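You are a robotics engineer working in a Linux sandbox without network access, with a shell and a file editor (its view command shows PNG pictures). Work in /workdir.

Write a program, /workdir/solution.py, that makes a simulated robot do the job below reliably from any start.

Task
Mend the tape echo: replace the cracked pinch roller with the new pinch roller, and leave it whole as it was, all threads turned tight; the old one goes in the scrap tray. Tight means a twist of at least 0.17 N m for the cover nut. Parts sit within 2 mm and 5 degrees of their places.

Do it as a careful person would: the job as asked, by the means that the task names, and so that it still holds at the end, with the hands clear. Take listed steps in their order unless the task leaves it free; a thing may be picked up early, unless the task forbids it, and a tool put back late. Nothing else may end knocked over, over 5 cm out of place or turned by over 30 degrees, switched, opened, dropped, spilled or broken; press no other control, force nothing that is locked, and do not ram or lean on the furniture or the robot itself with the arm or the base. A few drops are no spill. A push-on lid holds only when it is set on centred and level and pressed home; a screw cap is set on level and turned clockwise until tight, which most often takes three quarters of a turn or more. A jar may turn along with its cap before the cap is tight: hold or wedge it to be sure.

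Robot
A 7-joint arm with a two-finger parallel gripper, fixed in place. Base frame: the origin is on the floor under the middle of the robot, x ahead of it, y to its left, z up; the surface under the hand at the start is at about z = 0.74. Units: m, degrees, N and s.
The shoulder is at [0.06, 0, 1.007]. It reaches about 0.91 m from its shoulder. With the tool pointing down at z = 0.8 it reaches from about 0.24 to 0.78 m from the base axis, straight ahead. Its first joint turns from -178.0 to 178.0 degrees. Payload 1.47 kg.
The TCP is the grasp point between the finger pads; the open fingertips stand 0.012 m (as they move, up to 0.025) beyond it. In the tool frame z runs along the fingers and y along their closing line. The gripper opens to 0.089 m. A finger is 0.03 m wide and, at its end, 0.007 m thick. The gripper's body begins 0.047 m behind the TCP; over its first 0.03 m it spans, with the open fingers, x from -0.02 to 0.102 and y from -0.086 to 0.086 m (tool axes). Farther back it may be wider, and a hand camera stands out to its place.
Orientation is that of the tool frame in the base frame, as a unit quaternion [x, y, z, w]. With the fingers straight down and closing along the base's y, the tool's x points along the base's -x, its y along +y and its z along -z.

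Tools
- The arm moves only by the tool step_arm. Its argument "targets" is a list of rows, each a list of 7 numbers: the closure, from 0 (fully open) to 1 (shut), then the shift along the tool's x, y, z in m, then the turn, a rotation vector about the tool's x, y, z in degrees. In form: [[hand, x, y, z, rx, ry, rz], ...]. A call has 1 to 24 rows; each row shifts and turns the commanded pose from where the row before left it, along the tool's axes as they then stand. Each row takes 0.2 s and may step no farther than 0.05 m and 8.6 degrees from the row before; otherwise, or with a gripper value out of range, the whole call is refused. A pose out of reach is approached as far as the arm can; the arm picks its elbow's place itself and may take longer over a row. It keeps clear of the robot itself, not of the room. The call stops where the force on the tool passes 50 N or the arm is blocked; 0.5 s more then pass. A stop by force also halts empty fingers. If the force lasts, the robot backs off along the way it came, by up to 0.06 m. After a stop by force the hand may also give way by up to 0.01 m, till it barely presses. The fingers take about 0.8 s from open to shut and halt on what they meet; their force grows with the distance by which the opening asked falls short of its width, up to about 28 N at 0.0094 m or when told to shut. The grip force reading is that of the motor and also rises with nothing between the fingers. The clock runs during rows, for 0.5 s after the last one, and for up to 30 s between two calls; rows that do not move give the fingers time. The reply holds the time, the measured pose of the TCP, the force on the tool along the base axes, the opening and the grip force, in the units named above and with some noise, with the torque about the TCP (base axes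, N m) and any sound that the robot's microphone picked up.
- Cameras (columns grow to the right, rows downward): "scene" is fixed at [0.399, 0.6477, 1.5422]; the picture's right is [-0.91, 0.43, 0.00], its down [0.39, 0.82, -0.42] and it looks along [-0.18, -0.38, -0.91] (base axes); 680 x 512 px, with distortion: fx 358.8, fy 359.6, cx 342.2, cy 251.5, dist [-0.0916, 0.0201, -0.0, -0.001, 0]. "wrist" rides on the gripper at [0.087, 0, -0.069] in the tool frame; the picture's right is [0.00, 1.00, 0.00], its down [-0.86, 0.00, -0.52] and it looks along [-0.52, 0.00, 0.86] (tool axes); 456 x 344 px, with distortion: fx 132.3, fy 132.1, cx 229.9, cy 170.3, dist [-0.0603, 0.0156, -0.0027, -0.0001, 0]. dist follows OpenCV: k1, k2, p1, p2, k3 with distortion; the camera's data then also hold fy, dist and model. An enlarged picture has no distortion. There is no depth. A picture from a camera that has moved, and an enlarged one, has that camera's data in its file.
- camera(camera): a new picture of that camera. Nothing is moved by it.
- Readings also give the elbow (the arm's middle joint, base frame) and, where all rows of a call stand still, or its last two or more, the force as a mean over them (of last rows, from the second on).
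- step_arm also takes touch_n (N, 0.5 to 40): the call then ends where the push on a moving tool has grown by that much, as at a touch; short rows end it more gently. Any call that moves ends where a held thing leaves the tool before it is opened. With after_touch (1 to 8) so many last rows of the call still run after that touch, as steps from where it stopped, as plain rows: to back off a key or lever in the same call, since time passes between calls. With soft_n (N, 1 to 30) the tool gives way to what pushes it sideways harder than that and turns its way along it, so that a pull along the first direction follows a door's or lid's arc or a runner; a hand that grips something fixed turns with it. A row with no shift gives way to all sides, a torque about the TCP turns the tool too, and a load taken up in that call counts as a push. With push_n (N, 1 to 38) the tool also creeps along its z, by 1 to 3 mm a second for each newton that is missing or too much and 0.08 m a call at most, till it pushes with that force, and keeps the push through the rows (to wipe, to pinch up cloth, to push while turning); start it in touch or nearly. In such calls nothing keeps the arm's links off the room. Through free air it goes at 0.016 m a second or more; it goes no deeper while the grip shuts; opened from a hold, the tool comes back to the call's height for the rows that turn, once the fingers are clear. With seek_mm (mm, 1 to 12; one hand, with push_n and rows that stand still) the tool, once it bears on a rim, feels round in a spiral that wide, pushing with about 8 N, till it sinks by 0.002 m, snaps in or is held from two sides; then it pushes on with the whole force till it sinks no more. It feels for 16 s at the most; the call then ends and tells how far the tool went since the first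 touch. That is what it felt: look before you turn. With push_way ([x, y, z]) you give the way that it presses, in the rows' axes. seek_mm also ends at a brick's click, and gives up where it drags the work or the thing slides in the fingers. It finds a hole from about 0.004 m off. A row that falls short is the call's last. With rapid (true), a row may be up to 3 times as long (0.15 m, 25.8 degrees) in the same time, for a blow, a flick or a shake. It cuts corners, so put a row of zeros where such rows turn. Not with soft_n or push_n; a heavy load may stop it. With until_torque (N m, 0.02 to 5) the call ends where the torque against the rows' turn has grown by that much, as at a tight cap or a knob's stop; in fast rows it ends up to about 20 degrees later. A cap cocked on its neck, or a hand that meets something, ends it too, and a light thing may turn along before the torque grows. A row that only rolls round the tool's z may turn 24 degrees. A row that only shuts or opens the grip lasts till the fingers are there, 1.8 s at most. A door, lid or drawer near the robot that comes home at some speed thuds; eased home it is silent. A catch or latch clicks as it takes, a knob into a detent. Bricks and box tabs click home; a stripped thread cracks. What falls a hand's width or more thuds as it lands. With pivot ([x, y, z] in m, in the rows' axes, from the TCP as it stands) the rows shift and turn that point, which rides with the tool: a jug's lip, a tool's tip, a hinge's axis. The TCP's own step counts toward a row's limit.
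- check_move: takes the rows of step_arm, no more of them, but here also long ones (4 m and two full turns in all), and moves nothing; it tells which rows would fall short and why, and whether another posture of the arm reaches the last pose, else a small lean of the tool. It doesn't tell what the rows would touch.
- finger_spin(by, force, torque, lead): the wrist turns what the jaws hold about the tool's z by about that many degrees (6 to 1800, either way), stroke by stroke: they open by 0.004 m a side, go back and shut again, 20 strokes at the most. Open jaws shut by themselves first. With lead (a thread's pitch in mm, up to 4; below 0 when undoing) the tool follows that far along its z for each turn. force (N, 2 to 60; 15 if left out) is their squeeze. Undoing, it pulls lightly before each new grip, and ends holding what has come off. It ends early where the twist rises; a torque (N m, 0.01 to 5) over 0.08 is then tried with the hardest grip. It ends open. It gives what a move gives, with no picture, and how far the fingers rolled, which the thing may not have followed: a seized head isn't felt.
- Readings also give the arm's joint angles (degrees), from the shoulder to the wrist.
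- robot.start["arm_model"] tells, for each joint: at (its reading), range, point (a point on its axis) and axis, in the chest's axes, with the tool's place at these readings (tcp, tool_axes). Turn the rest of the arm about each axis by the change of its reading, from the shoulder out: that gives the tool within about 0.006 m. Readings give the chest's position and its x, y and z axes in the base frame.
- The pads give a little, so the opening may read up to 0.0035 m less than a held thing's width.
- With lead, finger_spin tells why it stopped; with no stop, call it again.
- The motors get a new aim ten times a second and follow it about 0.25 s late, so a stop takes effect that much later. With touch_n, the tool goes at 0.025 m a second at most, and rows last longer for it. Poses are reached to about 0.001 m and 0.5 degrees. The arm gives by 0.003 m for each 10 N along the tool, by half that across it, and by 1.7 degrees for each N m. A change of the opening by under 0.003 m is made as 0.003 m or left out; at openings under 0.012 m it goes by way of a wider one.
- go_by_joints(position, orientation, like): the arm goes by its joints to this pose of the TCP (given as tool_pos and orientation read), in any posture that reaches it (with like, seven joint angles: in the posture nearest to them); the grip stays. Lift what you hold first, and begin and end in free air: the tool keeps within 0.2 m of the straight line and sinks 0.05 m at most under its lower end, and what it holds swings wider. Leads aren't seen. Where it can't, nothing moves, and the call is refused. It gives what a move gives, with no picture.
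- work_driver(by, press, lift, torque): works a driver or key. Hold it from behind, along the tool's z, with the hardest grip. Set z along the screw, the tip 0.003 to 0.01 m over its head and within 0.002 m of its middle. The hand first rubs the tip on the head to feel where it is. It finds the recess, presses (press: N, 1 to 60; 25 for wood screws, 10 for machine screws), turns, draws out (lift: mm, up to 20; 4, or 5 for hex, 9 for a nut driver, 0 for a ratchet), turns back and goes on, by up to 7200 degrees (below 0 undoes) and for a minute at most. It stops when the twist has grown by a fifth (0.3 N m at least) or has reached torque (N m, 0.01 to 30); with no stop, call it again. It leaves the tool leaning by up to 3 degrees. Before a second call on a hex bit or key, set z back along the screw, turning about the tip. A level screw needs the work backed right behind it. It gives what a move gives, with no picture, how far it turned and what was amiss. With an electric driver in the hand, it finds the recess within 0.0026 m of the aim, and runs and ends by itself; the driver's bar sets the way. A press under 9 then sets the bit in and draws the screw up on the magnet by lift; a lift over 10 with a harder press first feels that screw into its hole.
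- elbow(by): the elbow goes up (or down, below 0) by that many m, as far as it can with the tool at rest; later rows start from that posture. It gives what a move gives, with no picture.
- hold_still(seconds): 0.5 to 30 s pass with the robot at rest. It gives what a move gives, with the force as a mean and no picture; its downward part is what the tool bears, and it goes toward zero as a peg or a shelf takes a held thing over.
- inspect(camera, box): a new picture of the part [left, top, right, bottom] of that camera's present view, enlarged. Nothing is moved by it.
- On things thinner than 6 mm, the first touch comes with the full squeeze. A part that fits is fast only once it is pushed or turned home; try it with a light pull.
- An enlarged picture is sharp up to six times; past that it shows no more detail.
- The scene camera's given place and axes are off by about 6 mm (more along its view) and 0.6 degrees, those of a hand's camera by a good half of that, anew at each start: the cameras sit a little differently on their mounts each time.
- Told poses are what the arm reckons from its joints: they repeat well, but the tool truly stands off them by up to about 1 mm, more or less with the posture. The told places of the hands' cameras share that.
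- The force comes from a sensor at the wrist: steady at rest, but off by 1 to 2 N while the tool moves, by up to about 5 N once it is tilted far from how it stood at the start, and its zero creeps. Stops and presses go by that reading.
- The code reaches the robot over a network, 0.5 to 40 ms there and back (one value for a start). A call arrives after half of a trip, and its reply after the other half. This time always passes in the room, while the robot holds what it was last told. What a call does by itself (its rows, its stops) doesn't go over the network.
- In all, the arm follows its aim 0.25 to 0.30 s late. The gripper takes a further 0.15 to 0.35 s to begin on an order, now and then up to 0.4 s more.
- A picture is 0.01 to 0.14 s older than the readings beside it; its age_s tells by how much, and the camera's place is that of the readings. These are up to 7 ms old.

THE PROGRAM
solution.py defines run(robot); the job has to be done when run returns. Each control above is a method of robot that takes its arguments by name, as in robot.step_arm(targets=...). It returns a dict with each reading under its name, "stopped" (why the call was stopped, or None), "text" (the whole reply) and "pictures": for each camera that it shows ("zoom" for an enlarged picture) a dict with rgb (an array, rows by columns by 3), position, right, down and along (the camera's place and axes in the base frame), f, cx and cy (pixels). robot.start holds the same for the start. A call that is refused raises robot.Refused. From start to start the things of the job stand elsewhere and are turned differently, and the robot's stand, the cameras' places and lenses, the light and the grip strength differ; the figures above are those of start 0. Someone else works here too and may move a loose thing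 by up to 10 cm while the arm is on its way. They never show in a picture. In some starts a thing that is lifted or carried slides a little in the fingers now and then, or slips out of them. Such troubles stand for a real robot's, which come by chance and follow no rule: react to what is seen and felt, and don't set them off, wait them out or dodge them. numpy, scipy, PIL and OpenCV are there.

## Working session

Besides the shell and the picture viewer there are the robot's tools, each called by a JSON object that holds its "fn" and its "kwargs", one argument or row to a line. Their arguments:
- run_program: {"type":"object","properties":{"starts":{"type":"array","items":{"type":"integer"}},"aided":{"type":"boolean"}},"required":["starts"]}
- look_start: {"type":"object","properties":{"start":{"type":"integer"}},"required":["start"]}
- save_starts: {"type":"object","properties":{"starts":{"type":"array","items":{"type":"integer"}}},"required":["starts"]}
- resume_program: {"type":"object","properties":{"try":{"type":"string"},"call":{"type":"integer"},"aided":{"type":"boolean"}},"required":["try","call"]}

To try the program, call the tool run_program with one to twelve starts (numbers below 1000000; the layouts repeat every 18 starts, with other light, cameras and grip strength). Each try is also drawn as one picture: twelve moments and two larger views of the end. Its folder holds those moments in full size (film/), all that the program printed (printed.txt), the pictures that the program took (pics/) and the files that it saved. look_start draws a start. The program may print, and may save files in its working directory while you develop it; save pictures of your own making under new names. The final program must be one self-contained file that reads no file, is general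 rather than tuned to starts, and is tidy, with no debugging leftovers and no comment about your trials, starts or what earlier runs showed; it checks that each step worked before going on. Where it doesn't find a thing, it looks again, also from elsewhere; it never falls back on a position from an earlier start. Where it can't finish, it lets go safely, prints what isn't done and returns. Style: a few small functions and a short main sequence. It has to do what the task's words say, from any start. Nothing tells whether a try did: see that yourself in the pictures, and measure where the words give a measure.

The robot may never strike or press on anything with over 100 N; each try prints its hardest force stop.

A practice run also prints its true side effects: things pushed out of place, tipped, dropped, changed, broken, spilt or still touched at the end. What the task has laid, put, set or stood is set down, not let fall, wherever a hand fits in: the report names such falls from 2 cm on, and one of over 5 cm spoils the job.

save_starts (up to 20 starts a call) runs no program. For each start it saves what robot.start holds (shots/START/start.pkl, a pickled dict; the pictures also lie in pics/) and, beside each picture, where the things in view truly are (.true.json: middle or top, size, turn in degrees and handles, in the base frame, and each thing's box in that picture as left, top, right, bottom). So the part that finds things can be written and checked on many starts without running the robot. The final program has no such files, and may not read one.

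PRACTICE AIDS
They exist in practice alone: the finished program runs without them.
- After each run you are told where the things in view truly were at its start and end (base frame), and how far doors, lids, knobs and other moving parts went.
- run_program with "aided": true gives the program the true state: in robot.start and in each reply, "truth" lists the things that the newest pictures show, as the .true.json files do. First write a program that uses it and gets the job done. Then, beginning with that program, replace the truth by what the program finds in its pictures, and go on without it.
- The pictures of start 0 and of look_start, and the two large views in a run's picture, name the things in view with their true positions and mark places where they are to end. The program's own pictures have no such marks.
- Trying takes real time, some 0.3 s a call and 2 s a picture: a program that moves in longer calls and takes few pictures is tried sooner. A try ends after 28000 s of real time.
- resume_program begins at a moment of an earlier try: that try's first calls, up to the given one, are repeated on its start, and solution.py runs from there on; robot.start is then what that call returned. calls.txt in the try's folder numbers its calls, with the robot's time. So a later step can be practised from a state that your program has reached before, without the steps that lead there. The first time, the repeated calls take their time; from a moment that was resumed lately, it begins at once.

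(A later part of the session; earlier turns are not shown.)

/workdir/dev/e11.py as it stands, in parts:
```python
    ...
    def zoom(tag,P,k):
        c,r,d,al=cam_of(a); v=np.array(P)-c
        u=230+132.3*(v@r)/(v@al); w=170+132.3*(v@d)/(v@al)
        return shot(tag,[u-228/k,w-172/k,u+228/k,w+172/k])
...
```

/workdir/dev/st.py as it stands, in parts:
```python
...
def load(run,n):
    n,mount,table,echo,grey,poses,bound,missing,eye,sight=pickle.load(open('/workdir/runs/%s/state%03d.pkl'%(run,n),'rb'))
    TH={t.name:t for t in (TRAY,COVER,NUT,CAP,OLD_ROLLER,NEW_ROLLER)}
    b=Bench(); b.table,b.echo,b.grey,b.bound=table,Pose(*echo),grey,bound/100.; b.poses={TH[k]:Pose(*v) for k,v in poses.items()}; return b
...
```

View /workdir/runs/053_start3005/film.png

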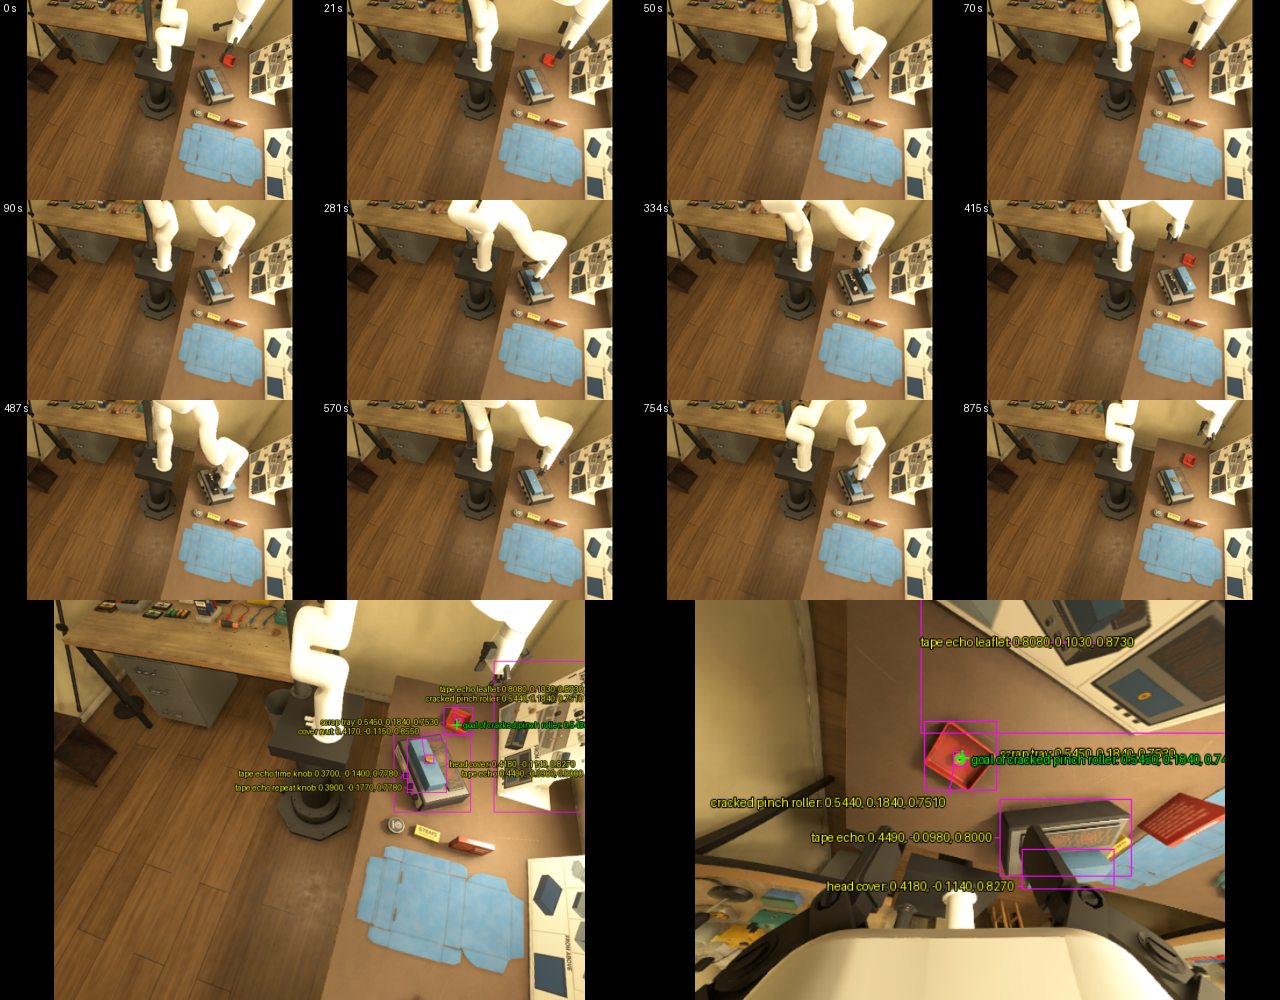

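```bash
cd /workdir && ls runs/053_start3004 runs/053_start3004/film; ls runs/053_start3004/pics | wc -l; head -5 runs/053_start3004/calls.txt | cut -c1-200; for s in 3004 3008; do echo == $s; awk 'NR>=150 && NR<=215' runs/053_start$s/calls.txt | cut -c1-90 | awk '{printf "%s | ", $0} END {print ""}' | cut -c1-3500; done
```

```text
runs/053_start3004:
calls.txt
film
film.png
pics
printed.txt
solution.py

runs/053_start3004/film:
00_0s.png
01_18s.png
02_40s.png
03_71s.png
04_88s.png
05_234s.png
06_312s.png
07_371s.png
08_435s.png
09_538s.png
10_684s.png
11_810s.png
236
1 0.8 s step_arm
2 1.9 s step_arm
3 5.1 s go_by_joints
4 5.1 s inspect
5 8.0 s step_arm
== 3004
150 373.6 s step_arm | 151 375.1 s step_arm | 152 376.5 s step_arm | 153 380.1 s step_arm | 154 380.1 s inspect | 155 380.7 s check_move | 156 380.7 s check_move | 157 386.2 s step_arm | 158 386.2 s inspect | 159 387.6 s step_arm | 160 390.5 s step_arm | 161 391.7 s step_arm | 162 393.4 s step_arm | 163 397.6 s step_arm | 164 397.6 s inspect | 165 399.2 s step_arm | 166 399.3 s inspect | 167 401.0 s step_arm | 168 403.9 s step_arm | 169 404.0 s inspect | 170 404.4 s inspect | 171 407.9 s step_arm | 172 407.9 s inspect | 173 409.1 s check_move | 174 409.1 s check_move | 175 410.7 s step_arm | 176 413.2 s step_arm | 177 414.1 s step_arm | 178 414.1 s inspect | 179 415.4 s step_arm | 180 417.6 s step_arm | 181 419.5 s step_arm | 182 423.0 s step_arm | 183 423.0 s inspect | 184 423.5 s inspect | 185 427.1 s step_arm | 186 427.1 s inspect | 187 428.3 s step_arm | 188 431.8 s step_arm | 189 432.9 s step_arm | 190 434.1 s step_arm | 191 435.3 s step_arm | 192 435.3 s inspect | 193 435.8 s inspect | 194 436.2 s inspect | 195 436.5 s inspect | 196 439.8 s step_arm | 197 439.8 s inspect | 198 441.9 s step_arm | 199 441.9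 s inspect | 200 443.9 s step_arm | 201 444.0 s inspect | 202 446.2 s step_arm | 203 446.3 s inspect | 204 446.7 s inspect | 205 447.1 s inspect | 206 447.5 s inspect | 207 447.9 s inspect | 208 450.7 s step_arm | 209 450.8 s inspect | 210 451.1 s inspect | 211 455.3 s step_arm | 212 455.3 s inspect | 213 455.6 s inspect | 214 457.0 s check_move | 215 457.0 s check_move | 
== 3008
150 364.6 s check_move | 151 366.2 s step_arm | 152 368.3 s step_arm | 153 369.1 s step_arm | 154 369.1 s inspect | 155 371.1 s step_arm | 156 372.7 s step_arm | 157 374.5 s step_arm | 158 378.1 s step_arm | 159 378.1 s inspect | 160 378.7 s check_move | 161 378.7 s check_move | 162 384.2 s step_arm | 163 384.2 s inspect | 164 385.7 s step_arm | 165 388.7 s step_arm | 166 389.8 s step_arm | 167 391.6 s step_arm | 168 393.9 s step_arm | 169 393.9 s inspect | 170 395.6 s step_arm | 171 395.7 s inspect | 172 397.2 s step_arm | 173 400.1 s step_arm | 174 400.2 s inspect | 175 400.6 s inspect | 176 403.9 s step_arm | 177 403.9 s inspect | 178 404.9 s check_move | 179 404.9 s check_move | 180 406.6 s step_arm | 181 409.0 s step_arm | 182 409.7 s step_arm | 183 409.8 s inspect | 184 411.8 s step_arm | 185 413.3 s step_arm | 186 414.7 s step_arm | 187 416.7 s step_arm | 188 416.7 s inspect | 189 417.6 s check_move | 190 417.6 s check_move | 191 421.8 s step_arm | 192 421.8 s inspect | 193 423.4 s step_arm | 194 426.3 s step_arm | 195 427.7 s step_arm | 196 429.4 s step_arm | 197 430.8 s step_arm | 198 434.9 s step_arm | 199 435.0 s inspect | 200 435.3 s inspect | 201 438.5 s step_arm | 202 438.5 s inspect | 203 439.8 s check_move | 204 439.8 s check_move | 205 441.6 s step_arm | 206 443.9 s step_arm | 207 444.6 s step_arm | 208 444.7 s inspect | 209 446.2 s step_arm | 210 448.4 s step_arm | 211 450.0 s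 step_arm | 212 453.1 s step_arm | 213 453.1 s inspect | 214 453.5 s inspect | 215 456.6 s step_arm | 
```

```bash
cd /workdir && ls runs/053_start3004/pics | head -8; cat > dev/sheet2.py <<'E'
import sys,glob,os
from PIL import Image,ImageDraw
out=sys.argv[1]; items=sys.argv[2:]; W,H=256,193; cols=6
def pic(run,n):
    calls=[l.split() for l in open('runs/%s/calls.txt'%run)]
    ins=[int(c[0]) for c in calls if c[-1]=='inspect']
    files=sorted(glob.glob('runs/%s/pics/*zoom*.png'%run))
    return files[ins.index(n)]
ims=[]
for it in items:
    run,ns=it.split(':')
    for n in ns.split(','):
        im=Image.open(pic(run,int(n))).convert('RGB').resize((W,H)); ImageDraw.Draw(im).text((3,3),run[-4:]+' #'+n,fill=(0,255,0)); ims.append(im)
S=Image.new('RGB',(cols*W,((len(ims)-1)//cols+1)*H))
for i,im in enumerate(ims): S.paste(im,(i%cols*W,i//cols*H))
S.save(out)
E
for s in 3004 3008 3005; do grep -c inspect runs/053_start$s/calls.txt; ls runs/053_start$s/pics/*zoom*.png | wc -l; done; awk '$NF=="inspect" && $1>200 {printf "%s(%d) ", $1,$2}' runs/053_start3008/calls.txt; echo; awk '$NF=="inspect" && $1>240 {printf "%s(%d) ", $1,$2}' runs/053_start3005/calls.txt;  echo; awk '$NF=="finger_spin" {printf "%s(%d) ", $1,$2}' runs/053_start3005/calls.txt
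```

```text
000_scene.json
000_scene.png
000_wrist.json
000_wrist.png
005_zoom.json
005_zoom.png
007_zoom.json
007_zoom.png
116
116
122
122
123
123
202(438) 208(444) 213(453) 214(453) 216(456) 222(464) 223(465) 224(465) 225(465) 226(466) 227(466) 228(466) 230(470) 231(470) 233(473) 234(474) 236(478) 237(478) 243(485) 248(492) 250(497) 251(497) 262(513) 265(517) 266(517) 267(517) 273(523) 278(530) 280(533) 281(533) 297(559) 300(563) 301(564) 302(564) 308(570) 313(577) 315(580) 325(595) 328(601) 329(601) 330(601) 336(607) 341(614) 343(617) 344(617) 365(820) 367(821) 
244(508) 249(516) 251(518) 262(535) 265(540) 266(541) 267(541) 273(546) 278(553) 286(565) 287(565) 288(566) 289(566) 290(567) 291(567) 293(570) 295(573) 296(573) 298(578) 299(578) 302(581) 303(582) 304(582) 315(598) 319(604) 326(618) 327(618) 329(621) 335(627) 340(634) 344(639) 351(653) 352(654) 354(656) 360(663) 365(670) 367(674) 368(675) 389(869) 391(871) 
74(162) 75(236) 76(281) 378(753) 379(817) 380(841) 381(854) 
```

```bash
cd /workdir && python3 dev/sheet2.py /tmp/a.png 053_start3004:172,178,186,192,209,212 053_start3008:177,183,192,202,208,216,222,230,236,243,262,297 053_start3005:273,278,286,293,295,298,315,319,329,335,354,365
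```

```text
(no output)
```

View /tmp/a.png

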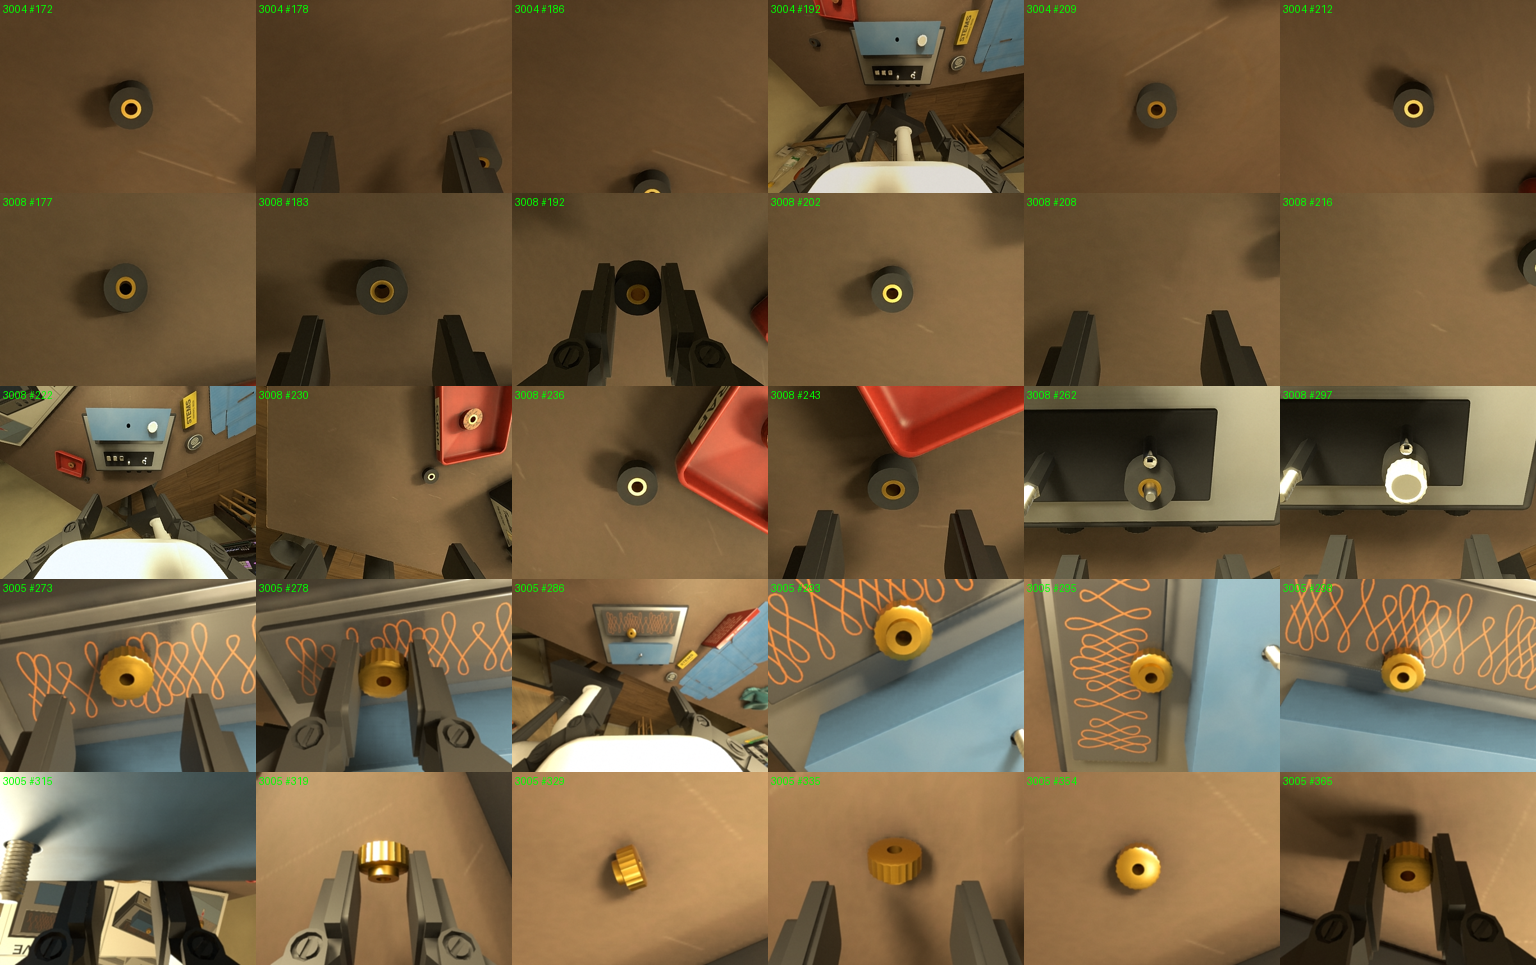

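```bash
cd /workdir && cat runs/053_start3008/pics/005_zoom.json | head -c 600; echo; cat > dev/sheet3.py <<'E'
import glob,json,numpy as np
from PIL import Image,ImageDraw
T={3000:(.447,.311,-3),3001:(.412,.123,-97),3002:(.415,-.038,-115),3003:(.356,.435,-19),3004:(.406,.288,-56),3005:(.418,-.115,-62),3006:(.428,.437,-78),3007:(.424,-.062,-106),3008:(.611,-.087,-123),3009:(.551,.069,-44),3010:(.364,.43,-49),3011:(.47,.43,-39)}
W,H=256,193; S=Image.new('RGB',(6*W,4*H))
for i,(s,(x,y,a)) in enumerate(T.items()):
    a=np.radians(a); c,n=np.cos(a),np.sin(a); P=np.array([x+.0502*c+.006*n,y+.0502*n-.006*c,.83]); hits=[]
    for f in sorted(glob.glob('runs/053_start%d/pics/*zoom.json'%s)):
        j=json.load(open(f)); v=np.array([j['right'],j['down'],j['along']])@(P-j['position'])
        u=np.array([j['cx'],j['cy']])+j['f']*v[:2]/v[2]
        if np.linalg.norm(u-(228,172))<45 and v[2]*344/j['f']<0.11 and j['position'][2]>0.97: hits.append(f)
    for k,f in enumerate(hits[-2:]):
        im=Image.open(f[:-4]+'png').convert('RGB').resize((W,H)); ImageDraw.Draw(im).text((3,3),'%d %s'%(s,f[-13:-10]),fill=(0,255,0))
        S.paste(im,((2*i+k)%6*W,(2*i+k)//6*H))
S.save('/tmp/b.png')
E
python3 dev/sheet3.py; cmp solution.py dev/main.py && cmp solution.py runs/053_start3011/solution.py && echo same; cat runs/053_start30*/printed.txt | sort | uniq -c; grep -n "#" solution.py | grep -i "start [0-9]\|trial\|earlier\|debug\|todo"
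```

```text
{"position": [0.0544, 0.6489, 1.3838], "right": [-0.2461, -0.9692, 0.0], "down": [-0.6182, 0.157, -0.7702], "along": [0.7465, -0.1896, -0.6378], "f": 273.5, "cx": 340.5, "cy": 252.1, "age_s": 0.016}
same
      1 Setback: the cover nut has left the fingers
      2 Setback: the new roller does not lie as it did
     12 The tape echo is mended.
```

View /tmp/b.png

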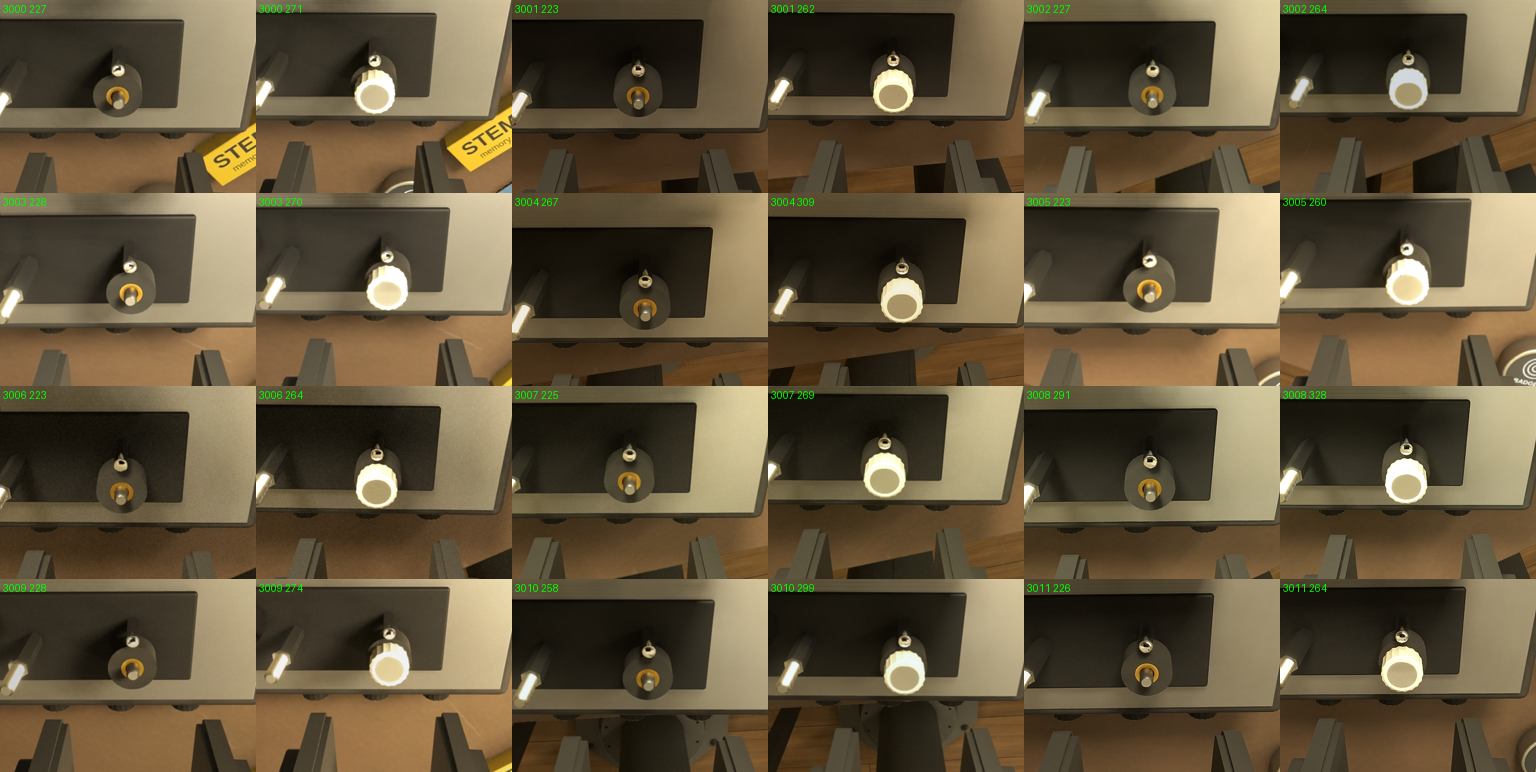

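{"fn": "run_program", "kwargs": {
  "starts": [3012,3013,3014,3015,3016,3017]
}}

```text
start 3012: the program ran to its end; ended at 819 s after 352 calls; force stops 0; side effects: none; picture: runs/054_start3012/film.png
truly, at the start (base frame, m): tape echo middle [0.477, 0.328, 0.8], turned -60.0 degrees; new pinch roller middle [0.3, 0.414, 0.747], turned -93.0 degrees; head cover middle [0.446, 0.31, 0.827], turned -60.0 degrees; cover nut middle [0.446, 0.31, 0.855], turned -60.0 degrees; scrap tray top [0.189, 0.442, 0.744], turned 108.0 degrees; tape echo mix knob middle [0.442, 0.21, 0.778], turned to 135.0 degrees (shut 0.0, open 270.0); tape echo repeat knob middle [0.421, 0.247, 0.778], turned to 135.0 degrees (shut 0.0, open 270.0); tape echo time knob middle [0.4, 0.283, 0.778], turned to 135.0 degrees (shut 0.0, open 270.0); badge tin middle [0.555, 0.11, 0.749], turned -33.0 degrees; memory stick pack middle [0.626, 0.18, 0.748], turned 39.0 degrees; blue card box left front ear middle [0.624, 0.057, 0.741], turned to -0.0 degrees (shut 90.0, open 0.0); scrap tray middle [0.189, 0.442, 0.753], turned 108.0 degrees
truly, at the end (base frame, m): tape echo middle [0.477, 0.327, 0.8], turned -60.0 degrees; head cover middle [0.446, 0.31, 0.827], turned -60.0 degrees; cover nut middle [0.446, 0.31, 0.855], turned -92.0 degrees; cracked pinch roller middle [0.188, 0.444, 0.751], turned -45.0 degrees; scrap tray top [0.189, 0.442, 0.744], turned 108.0 degrees; scrap tray middle [0.189, 0.442, 0.753], turned 108.0 degrees; tape echo time knob middle [0.4, 0.283, 0.778], turned to 135.0 degrees (shut 0.0, open 270.0); tape echo repeat knob middle [0.421, 0.246, 0.778], turned to 135.0 degrees (shut 0.0, open 270.0); tape echo mix knob middle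 [0.442, 0.21, 0.778], turned to 135.0 degrees (shut 0.0, open 270.0); tape echo leaflet middle [0.526, 0.661, 0.873], turned -34.0 degrees
truly, parts that move: tape echo mix knob turns from 0 (shut) to 270 (open) degrees: 135 at the start, 135 to 135 on the way, 135 at the end; tape echo repeat knob turns from 0 (shut) to 270 (open) degrees: 135 at the start, 135 to 135 on the way, 135 at the end; tape echo time knob turns from 0 (shut) to 270 (open) degrees: 135 at the start, 135 to 135 on the way, 135 at the end; blue card box left front ear turns from 90 (shut) to 0 (open) degrees: -0 at the start, -0 to -0 on the way, -0 at the end; blue card box left side turns from 90 (shut) to 0 (open) degrees: 0 at the start, 0 to 0 on the way, 0 at the end; blue card box left back ear turns from 90 (shut) to 0 (open) degrees: 0 at the start, 0 to 0 on the way, 0 at the end; blue card box front wall turns from 90 (shut) to 0 (open) degrees: -0 at the start, -0 to -0 on the way, -0 at the end; blue card box left lid wing turns from 90 (shut) to 0 (open) degrees: 0 at the start, 0 to 0 on the way, 0 at the end
Setback: the head cover has left the fingers
The tape echo is mended.

start 3013: the program ran to its end; ended at 832 s after 364 calls; force stops 0; side effects: none; picture: runs/054_start3013/film.png
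truly, at the start (base frame, m): tape echo middle [0.588, -0.016, 0.8], turned -93.0 degrees; new pinch roller middle [0.544, 0.167, 0.747], turned 36.0 degrees; head cover middle [0.552, -0.014, 0.827], turned -93.0 degrees; cover nut middle [0.552, -0.014, 0.855], turned -93.0 degrees; scrap tray top [0.71, 0.205, 0.744], turned -90.0 degrees; badge tin middle [0.52, -0.315, 0.749], turned -78.0 degrees; blue card box left front ear middle [0.532, -0.401, 0.741], turned to -0.0 degrees (shut 90.0, open 0.0); memory stick pack middle [0.62, -0.315, 0.748], turned -6.0 degrees; tape echo mix knob middle [0.495, -0.096, 0.778], turned to 135.0 degrees (shut 0.0, open 270.0); blue card box inner wall middle [0.483, -0.52, 0.741], turned to 0.0 degrees (shut 90.0, open 0.0); blue card box wall top middle [0.508, -0.52, 0.741], turned to -0.0 degrees (shut 90.0, open 0.0); blue card box front wall middle [0.534, -0.52, 0.741], turned to -0.0 degrees (shut 90.0, open 0.0); blue card box left side middle [0.633, -0.401, 0.741], turned to 0.0 degrees (shut 90.0, open 0.0); tape echo repeat knob middle [0.497, -0.054, 0.778], turned to 135.0 degrees (shut 0.0, open 270.0); blue card box middle [0.634, -0.52, 0.741], turned -90.0 degrees; tape echo time knob middle [0.498, -0.012, 0.778], turned to 135.0 degrees (shut 0.0, open 270.0)
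truly, at the end (base frame, m): tape echo middle [0.588, -0.016, 0.8], turned -93.0 degrees; head cover middle [0.553, -0.015, 0.827], turned -92.0 degrees; cover nut middle [0.552, -0.014, 0.855], turned -132.0 degrees; cracked pinch roller middle [0.71, 0.205, 0.751], turned -88.0 degrees; scrap tray top [0.71, 0.205, 0.744], turned -90.0 degrees; scrap tray middle [0.71, 0.205, 0.753], turned -90.0 degrees; tape echo leaflet middle [0.94, 0.087, 0.873], turned -88.0 degrees; tape echo time knob middle [0.498, -0.012, 0.778], turned to 135.0 degrees (shut 0.0, open 270.0); tape echo repeat knob middle [0.497, -0.054, 0.778], turned to 135.0 degrees (shut 0.0, open 270.0); tape echo mix knob middle [0.495, -0.096, 0.778], turned to 135.0 degrees (shut 0.0, open 270.0)
truly, parts that move: blue card box left front ear turns from 90 (shut) to 0 (open) degrees: -0 at the start, -0 to -0 on the way, -0 at the end; tape echo mix knob turns from 0 (shut) to 270 (open) degrees: 135 at the start, 135 to 135 on the way, 135 at the end; blue card box inner wall turns from 90 (shut) to 0 (open) degrees: 0 at the start, 0 to 0 on the way, 0 at the end; blue card box wall top turns from 90 (shut) to 0 (open) degrees: -0 at the start, -0 to -0 on the way, -0 at the end; blue card box front wall turns from 90 (shut) to 0 (open) degrees: -0 at the start, -0 to -0 on the way, -0 at the end; blue card box left side turns from 90 (shut) to 0 (open) degrees: 0 at the start, 0 to 0 on the way, 0 at the end; tape echo repeat knob turns from 0 (shut) to 270 (open) degrees: 135 at the start, 135 to 135 on the way, 135 at the end; tape echo time knob turns from 0 (shut) to 270 (open) degrees: 135 at the start, 135 to 135 on the way, 135 at the end
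Setback: the new roller does not lie as it did
The tape echo is mended.

start 3014: the program ran to its end; ended at 947 s after 452 calls; force stops 0; side effects: none; picture: runs/054_start3014/film.png
truly, at the start (base frame, m): tape echo middle [0.592, 0.024, 0.8], turned -91.0 degrees; new pinch roller middle [0.821, 0.042, 0.747], turned 98.0 degrees; head cover middle [0.556, 0.024, 0.827], turned -91.0 degrees; cover nut middle [0.556, 0.024, 0.855], turned -91.0 degrees; scrap tray top [0.666, 0.229, 0.744], turned 95.0 degrees
truly, at the end (base frame, m): tape echo middle [0.592, 0.024, 0.8], turned -91.0 degrees; head cover middle [0.556, 0.025, 0.827], turned -91.0 degrees; cover nut middle [0.556, 0.024, 0.855], turned 8.0 degrees; cracked pinch roller middle [0.666, 0.229, 0.751], turned -45.0 degrees; scrap tray top [0.666, 0.229, 0.744], turned 95.0 degrees; scrap tray middle [0.666, 0.229, 0.753], turned 95.0 degrees; tape echo time knob middle [0.502, 0.025, 0.778], turned to 135.0 degrees (shut 0.0, open 270.0); tape echo repeat knob middle [0.502, -0.017, 0.778], turned to 135.0 degrees (shut 0.0, open 270.0); tape echo mix knob middle [0.501, -0.059, 0.778], turned to 135.0 degrees (shut 0.0, open 270.0); tape echo leaflet middle [0.976, -0.039, 0.873], turned -84.0 degrees
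truly, parts that move: tape echo time knob turns from 0 (shut) to 270 (open) degrees: 135 at the start, 135 to 135 on the way, 135 at the end; tape echo repeat knob turns from 0 (shut) to 270 (open) degrees: 135 at the start, 135 to 135 on the way, 135 at the end; tape echo mix knob turns from 0 (shut) to 270 (open) degrees: 135 at the start, 135 to 135 on the way, 135 at the end; blue card box left side turns from 90 (shut) to 0 (open) degrees: 0 at the start, 0 to 0 on the way, 0 at the end; blue card box left front ear turns from 90 (shut) to 0 (open) degrees: -0 at the start, -0 to -0 on the way, -0 at the end; blue card box left back ear turns from 90 (shut) to 0 (open) degrees: 0 at the start, 0 to 0 on the way, 0 at the end; blue card box left lid wing turns from 90 (shut) to 0 (open) degrees: 0 at the start, 0 to 0 on the way, 0 at the end; blue card box wall top turns from 90 (shut) to 0 (open) degrees: -0 at the start, -0 to -0 on the way, -0 at the end
Setback: the cover nut has left the fingers
Setback: the cover nut has left the fingers
The tape echo is mended.

start 3015: the program ran to its end; ended at 777 s after 346 calls; force stops 0; side effects: none; picture: runs/054_start3015/film.png
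truly, at the start (base frame, m): tape echo middle [0.568, -0.074, 0.8], turned -69.0 degrees; new pinch roller middle [0.336, 0.076, 0.747], turned 115.0 degrees; head cover middle [0.535, -0.086, 0.827], turned -69.0 degrees; cover nut middle [0.535, -0.086, 0.855], turned -69.0 degrees; scrap tray top [0.458, 0.166, 0.744], turned 24.0 degrees; badge tin middle [0.37, -0.315, 0.749], turned -78.0 degrees; blue card box left front ear middle [0.382, -0.401, 0.741], turned to -0.0 degrees (shut 90.0, open 0.0); blue card box inner wall middle [0.333, -0.52, 0.741], turned to 0.0 degrees (shut 90.0, open 0.0); blue card box wall top middle [0.358, -0.52, 0.741], turned to -0.0 degrees (shut 90.0, open 0.0); blue card box front wall middle [0.384, -0.52, 0.741], turned to -0.0 degrees (shut 90.0, open 0.0); memory stick pack middle [0.47, -0.315, 0.748], turned -6.0 degrees; blue card box left side middle [0.483, -0.401, 0.741], turned to 0.0 degrees (shut 90.0, open 0.0); blue card box middle [0.484, -0.52, 0.741], turned -90.0 degrees; tape echo mix knob middle [0.514, -0.184, 0.778], turned to 135.0 degrees (shut 0.0, open 270.0)
truly, at the end (base frame, m): tape echo middle [0.568, -0.074, 0.8], turned -69.0 degrees; head cover middle [0.535, -0.086, 0.827], turned -69.0 degrees; cover nut middle [0.535, -0.086, 0.855], turned -81.0 degrees; cracked pinch roller middle [0.458, 0.165, 0.751], turned -122.0 degrees; scrap tray top [0.458, 0.166, 0.744], turned 24.0 degrees; scrap tray middle [0.458, 0.166, 0.753], turned 24.0 degrees; tape echo leaflet middle [0.836, 0.039, 0.873], turned -88.0 degrees
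truly, parts that move: blue card box left front ear turns from 90 (shut) to 0 (open) degrees: -0 at the start, -0 to -0 on the way, -0 at the end; blue card box inner wall turns from 90 (shut) to 0 (open) degrees: 0 at the start, 0 to 0 on the way, 0 at the end; blue card box wall top turns from 90 (shut) to 0 (open) degrees: -0 at the start, -0 to -0 on the way, -0 at the end; blue card box front wall turns from 90 (shut) to 0 (open) degrees: -0 at the start, -0 to -0 on the way, -0 at the end; blue card box left side turns from 90 (shut) to 0 (open) degrees: 0 at the start, 0 to 0 on the way, 0 at the end; tape echo mix knob turns from 0 (shut) to 270 (open) degrees: 135 at the start, 135 to 135 on the way, 135 at the end; tape echo time knob turns from 0 (shut) to 270 (open) degrees: 135 at the start, 135 to 135 on the way, 135 at the end; tape echo repeat knob turns from 0 (shut) to 270 (open) degrees: 135 at the start, 135 to 135 on the way, 135 at the end
Setback: the new roller has left the fingers
The tape echo is mended.

start 3016: the program ran to its end; ended at 741 s after 311 calls; force stops 0; side effects: none; picture: runs/054_start3016/film.png
truly, at the start (base frame, m): tape echo middle [0.454, 0.449, 0.8], turned -33.0 degrees; new pinch roller middle [0.169, 0.584, 0.747], turned -104.0 degrees; head cover middle [0.435, 0.42, 0.827], turned -33.0 degrees; cover nut middle [0.435, 0.42, 0.855], turned -33.0 degrees; scrap tray top [0.276, 0.635, 0.744], turned -26.0 degrees; tape echo time knob middle [0.406, 0.374, 0.778], turned to 135.0 degrees (shut 0.0, open 270.0); tape echo repeat knob middle [0.442, 0.351, 0.778], turned to 135.0 degrees (shut 0.0, open 270.0); tape echo mix knob middle [0.477, 0.329, 0.778], turned to 135.0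 degrees (shut 0.0, open 270.0); badge tin middle [0.52, 0.145, 0.749], turned -33.0 degrees; memory stick pack middle [0.59, 0.216, 0.748], turned 39.0 degrees
truly, at the end (base frame, m): tape echo middle [0.454, 0.449, 0.8], turned -32.0 degrees; head cover middle [0.435, 0.419, 0.827], turned -32.0 degrees; cover nut middle [0.435, 0.419, 0.855], turned -139.0 degrees; cracked pinch roller middle [0.276, 0.635, 0.751], turned -15.0 degrees; scrap tray top [0.276, 0.635, 0.744], turned -26.0 degrees; scrap tray middle [0.276, 0.635, 0.753], turned -26.0 degrees; tape echo leaflet middle [0.499, 0.771, 0.873], turned -47.0 degrees
truly, parts that move: tape echo time knob turns from 0 (shut) to 270 (open) degrees: 135 at the start, 135 to 135 on the way, 135 at the end; tape echo repeat knob turns from 0 (shut) to 270 (open) degrees: 135 at the start, 135 to 135 on the way, 135 at the end; tape echo mix knob turns from 0 (shut) to 270 (open) degrees: 135 at the start, 135 to 135 on the way, 135 at the end; blue card box left side turns from 90 (shut) to 0 (open) degrees: 0 at the start, 0 to 0 on the way, 0 at the end; blue card box left back ear turns from 90 (shut) to 0 (open) degrees: 0 at the start, 0 to 0 on the way, 0 at the end; blue card box left front ear turns from 90 (shut) to 0 (open) degrees: -0 at the start, -0 to -0 on the way, -0 at the end; blue card box left lid wing turns from 90 (shut) to 0 (open) degrees: 0 at the start, 0 to 0 on the way, 0 at the end
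The tape echo is mended.

start 3017: the program ran to its end; ended at 755 s after 311 calls; force stops 0; side effects: none; picture: runs/054_start3017/film.png
truly, at the start (base frame, m): tape echo middle [0.485, 0.074, 0.8], turned -142.0 degrees; new pinch roller middle [0.475, 0.263, 0.747], turned 79.0 degrees; head cover middle [0.463, 0.102, 0.827], turned -142.0 degrees; cover nut middle [0.463, 0.102, 0.855], turned -142.0 degrees; scrap tray top [0.56, 0.305, 0.744], turned -90.0 degrees; tape echo repeat knob middle [0.397, 0.118, 0.778], turned to 135.0 degrees (shut 0.0, open 270.0); tape echo mix knob middle [0.364, 0.092, 0.778], turned to 135.0 degrees (shut 0.0, open 270.0); tape echo time knob middle [0.43, 0.144, 0.778], turned to 135.0 degrees (shut 0.0, open 270.0); scrap tray middle [0.56, 0.305, 0.753], turned -90.0 degrees
truly, at the end (base frame, m): tape echo middle [0.485, 0.074, 0.8], turned -142.0 degrees; head cover middle [0.463, 0.103, 0.827], turned -142.0 degrees; cover nut middle [0.463, 0.102, 0.855], turned 10.0 degrees; cracked pinch roller middle [0.56, 0.305, 0.751], turned -59.0 degrees; scrap tray top [0.56, 0.305, 0.744], turned -90.0 degrees; scrap tray middle [0.56, 0.305, 0.753], turned -90.0 degrees; tape echo time knob middle [0.43, 0.144, 0.778], turned to 135.0 degrees (shut 0.0, open 270.0); tape echo repeat knob middle [0.397, 0.118, 0.778], turned to 135.0 degrees (shut 0.0, open 270.0); tape echo leaflet middle [0.794, 0.119, 0.873], turned -99.0 degrees; tape echo mix knob middle [0.364, 0.092, 0.778], turned to 135.0 degrees (shut 0.0, open 270.0)
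truly, parts that move: tape echo repeat knob turns from 0 (shut) to 270 (open) degrees: 135 at the start, 135 to 135 on the way, 135 at the end; tape echo mix knob turns from 0 (shut) to 270 (open) degrees: 135 at the start, 135 to 135 on the way, 135 at the end; tape echo time knob turns from 0 (shut) to 270 (open) degrees: 135 at the start, 135 to 135 on the way, 135 at the end; blue card box left back ear turns from 90 (shut) to 0 (open) degrees: 0 at the start, 0 to 0 on the way, 0 at the end; blue card box left lid wing turns from 90 (shut) to 0 (open) degrees: 0 at the start, 0 to 0 on the way, 0 at the end; blue card box left side turns from 90 (shut) to 0 (open) degrees: 0 at the start, 0 to 0 on the way, 0 at the end; blue card box lid turns from 90 (shut) to 0 (open) degrees: 0 at the start, 0 to 0 on the way, 0 at the end; blue card box back wall turns from 90 (shut) to 0 (open) degrees: -0 at the start, -0 to -0 on the way, -0 at the end
The tape echo is mended.
```

```bash
cd /workdir && python3 - <<'E'
import re
s=open('dev/sheet3.py').read()
s=re.sub(r"T=\{.*\}","T={3012:(.446,.31,-60),3013:(.552,-.014,-93),3014:(.556,.024,-91),3015:(.535,-.086,-69),3016:(.435,.42,-33),3017:(.463,.102,-142)}",s).replace('053_','054_').replace('4*H','2*H')
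exec(s)
E
cmp solution.py runs/054_start3017/solution.py && echo same
```

```text
same
```

View /tmp/b.png

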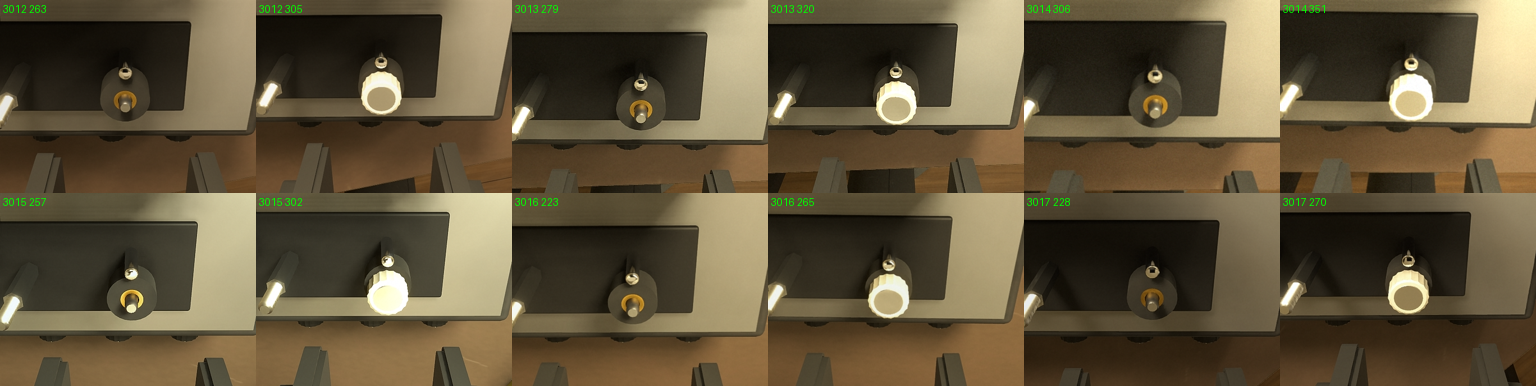

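View /workdir/runs/054_start3014/film.png

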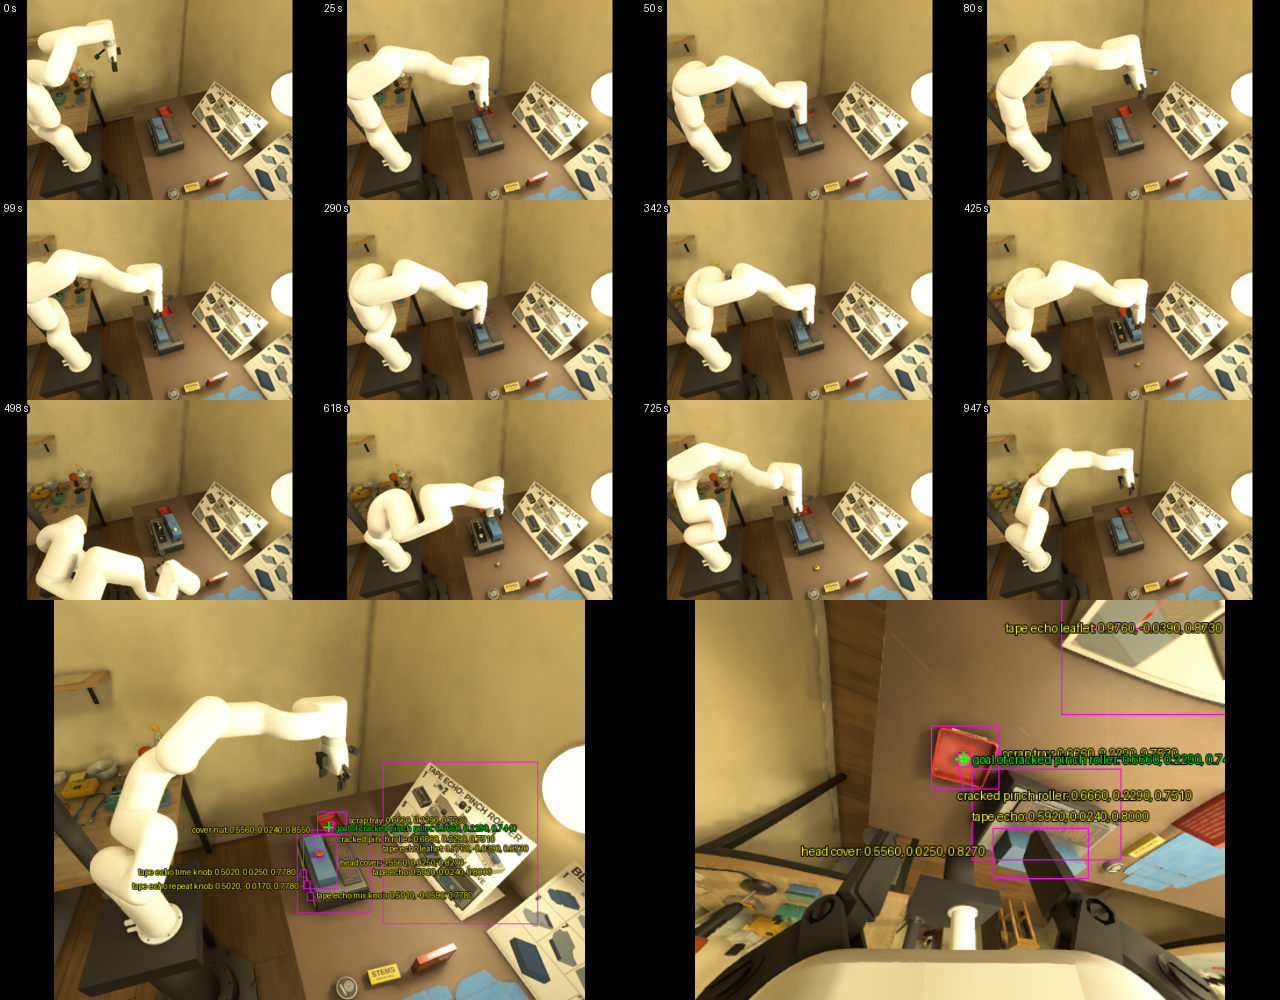

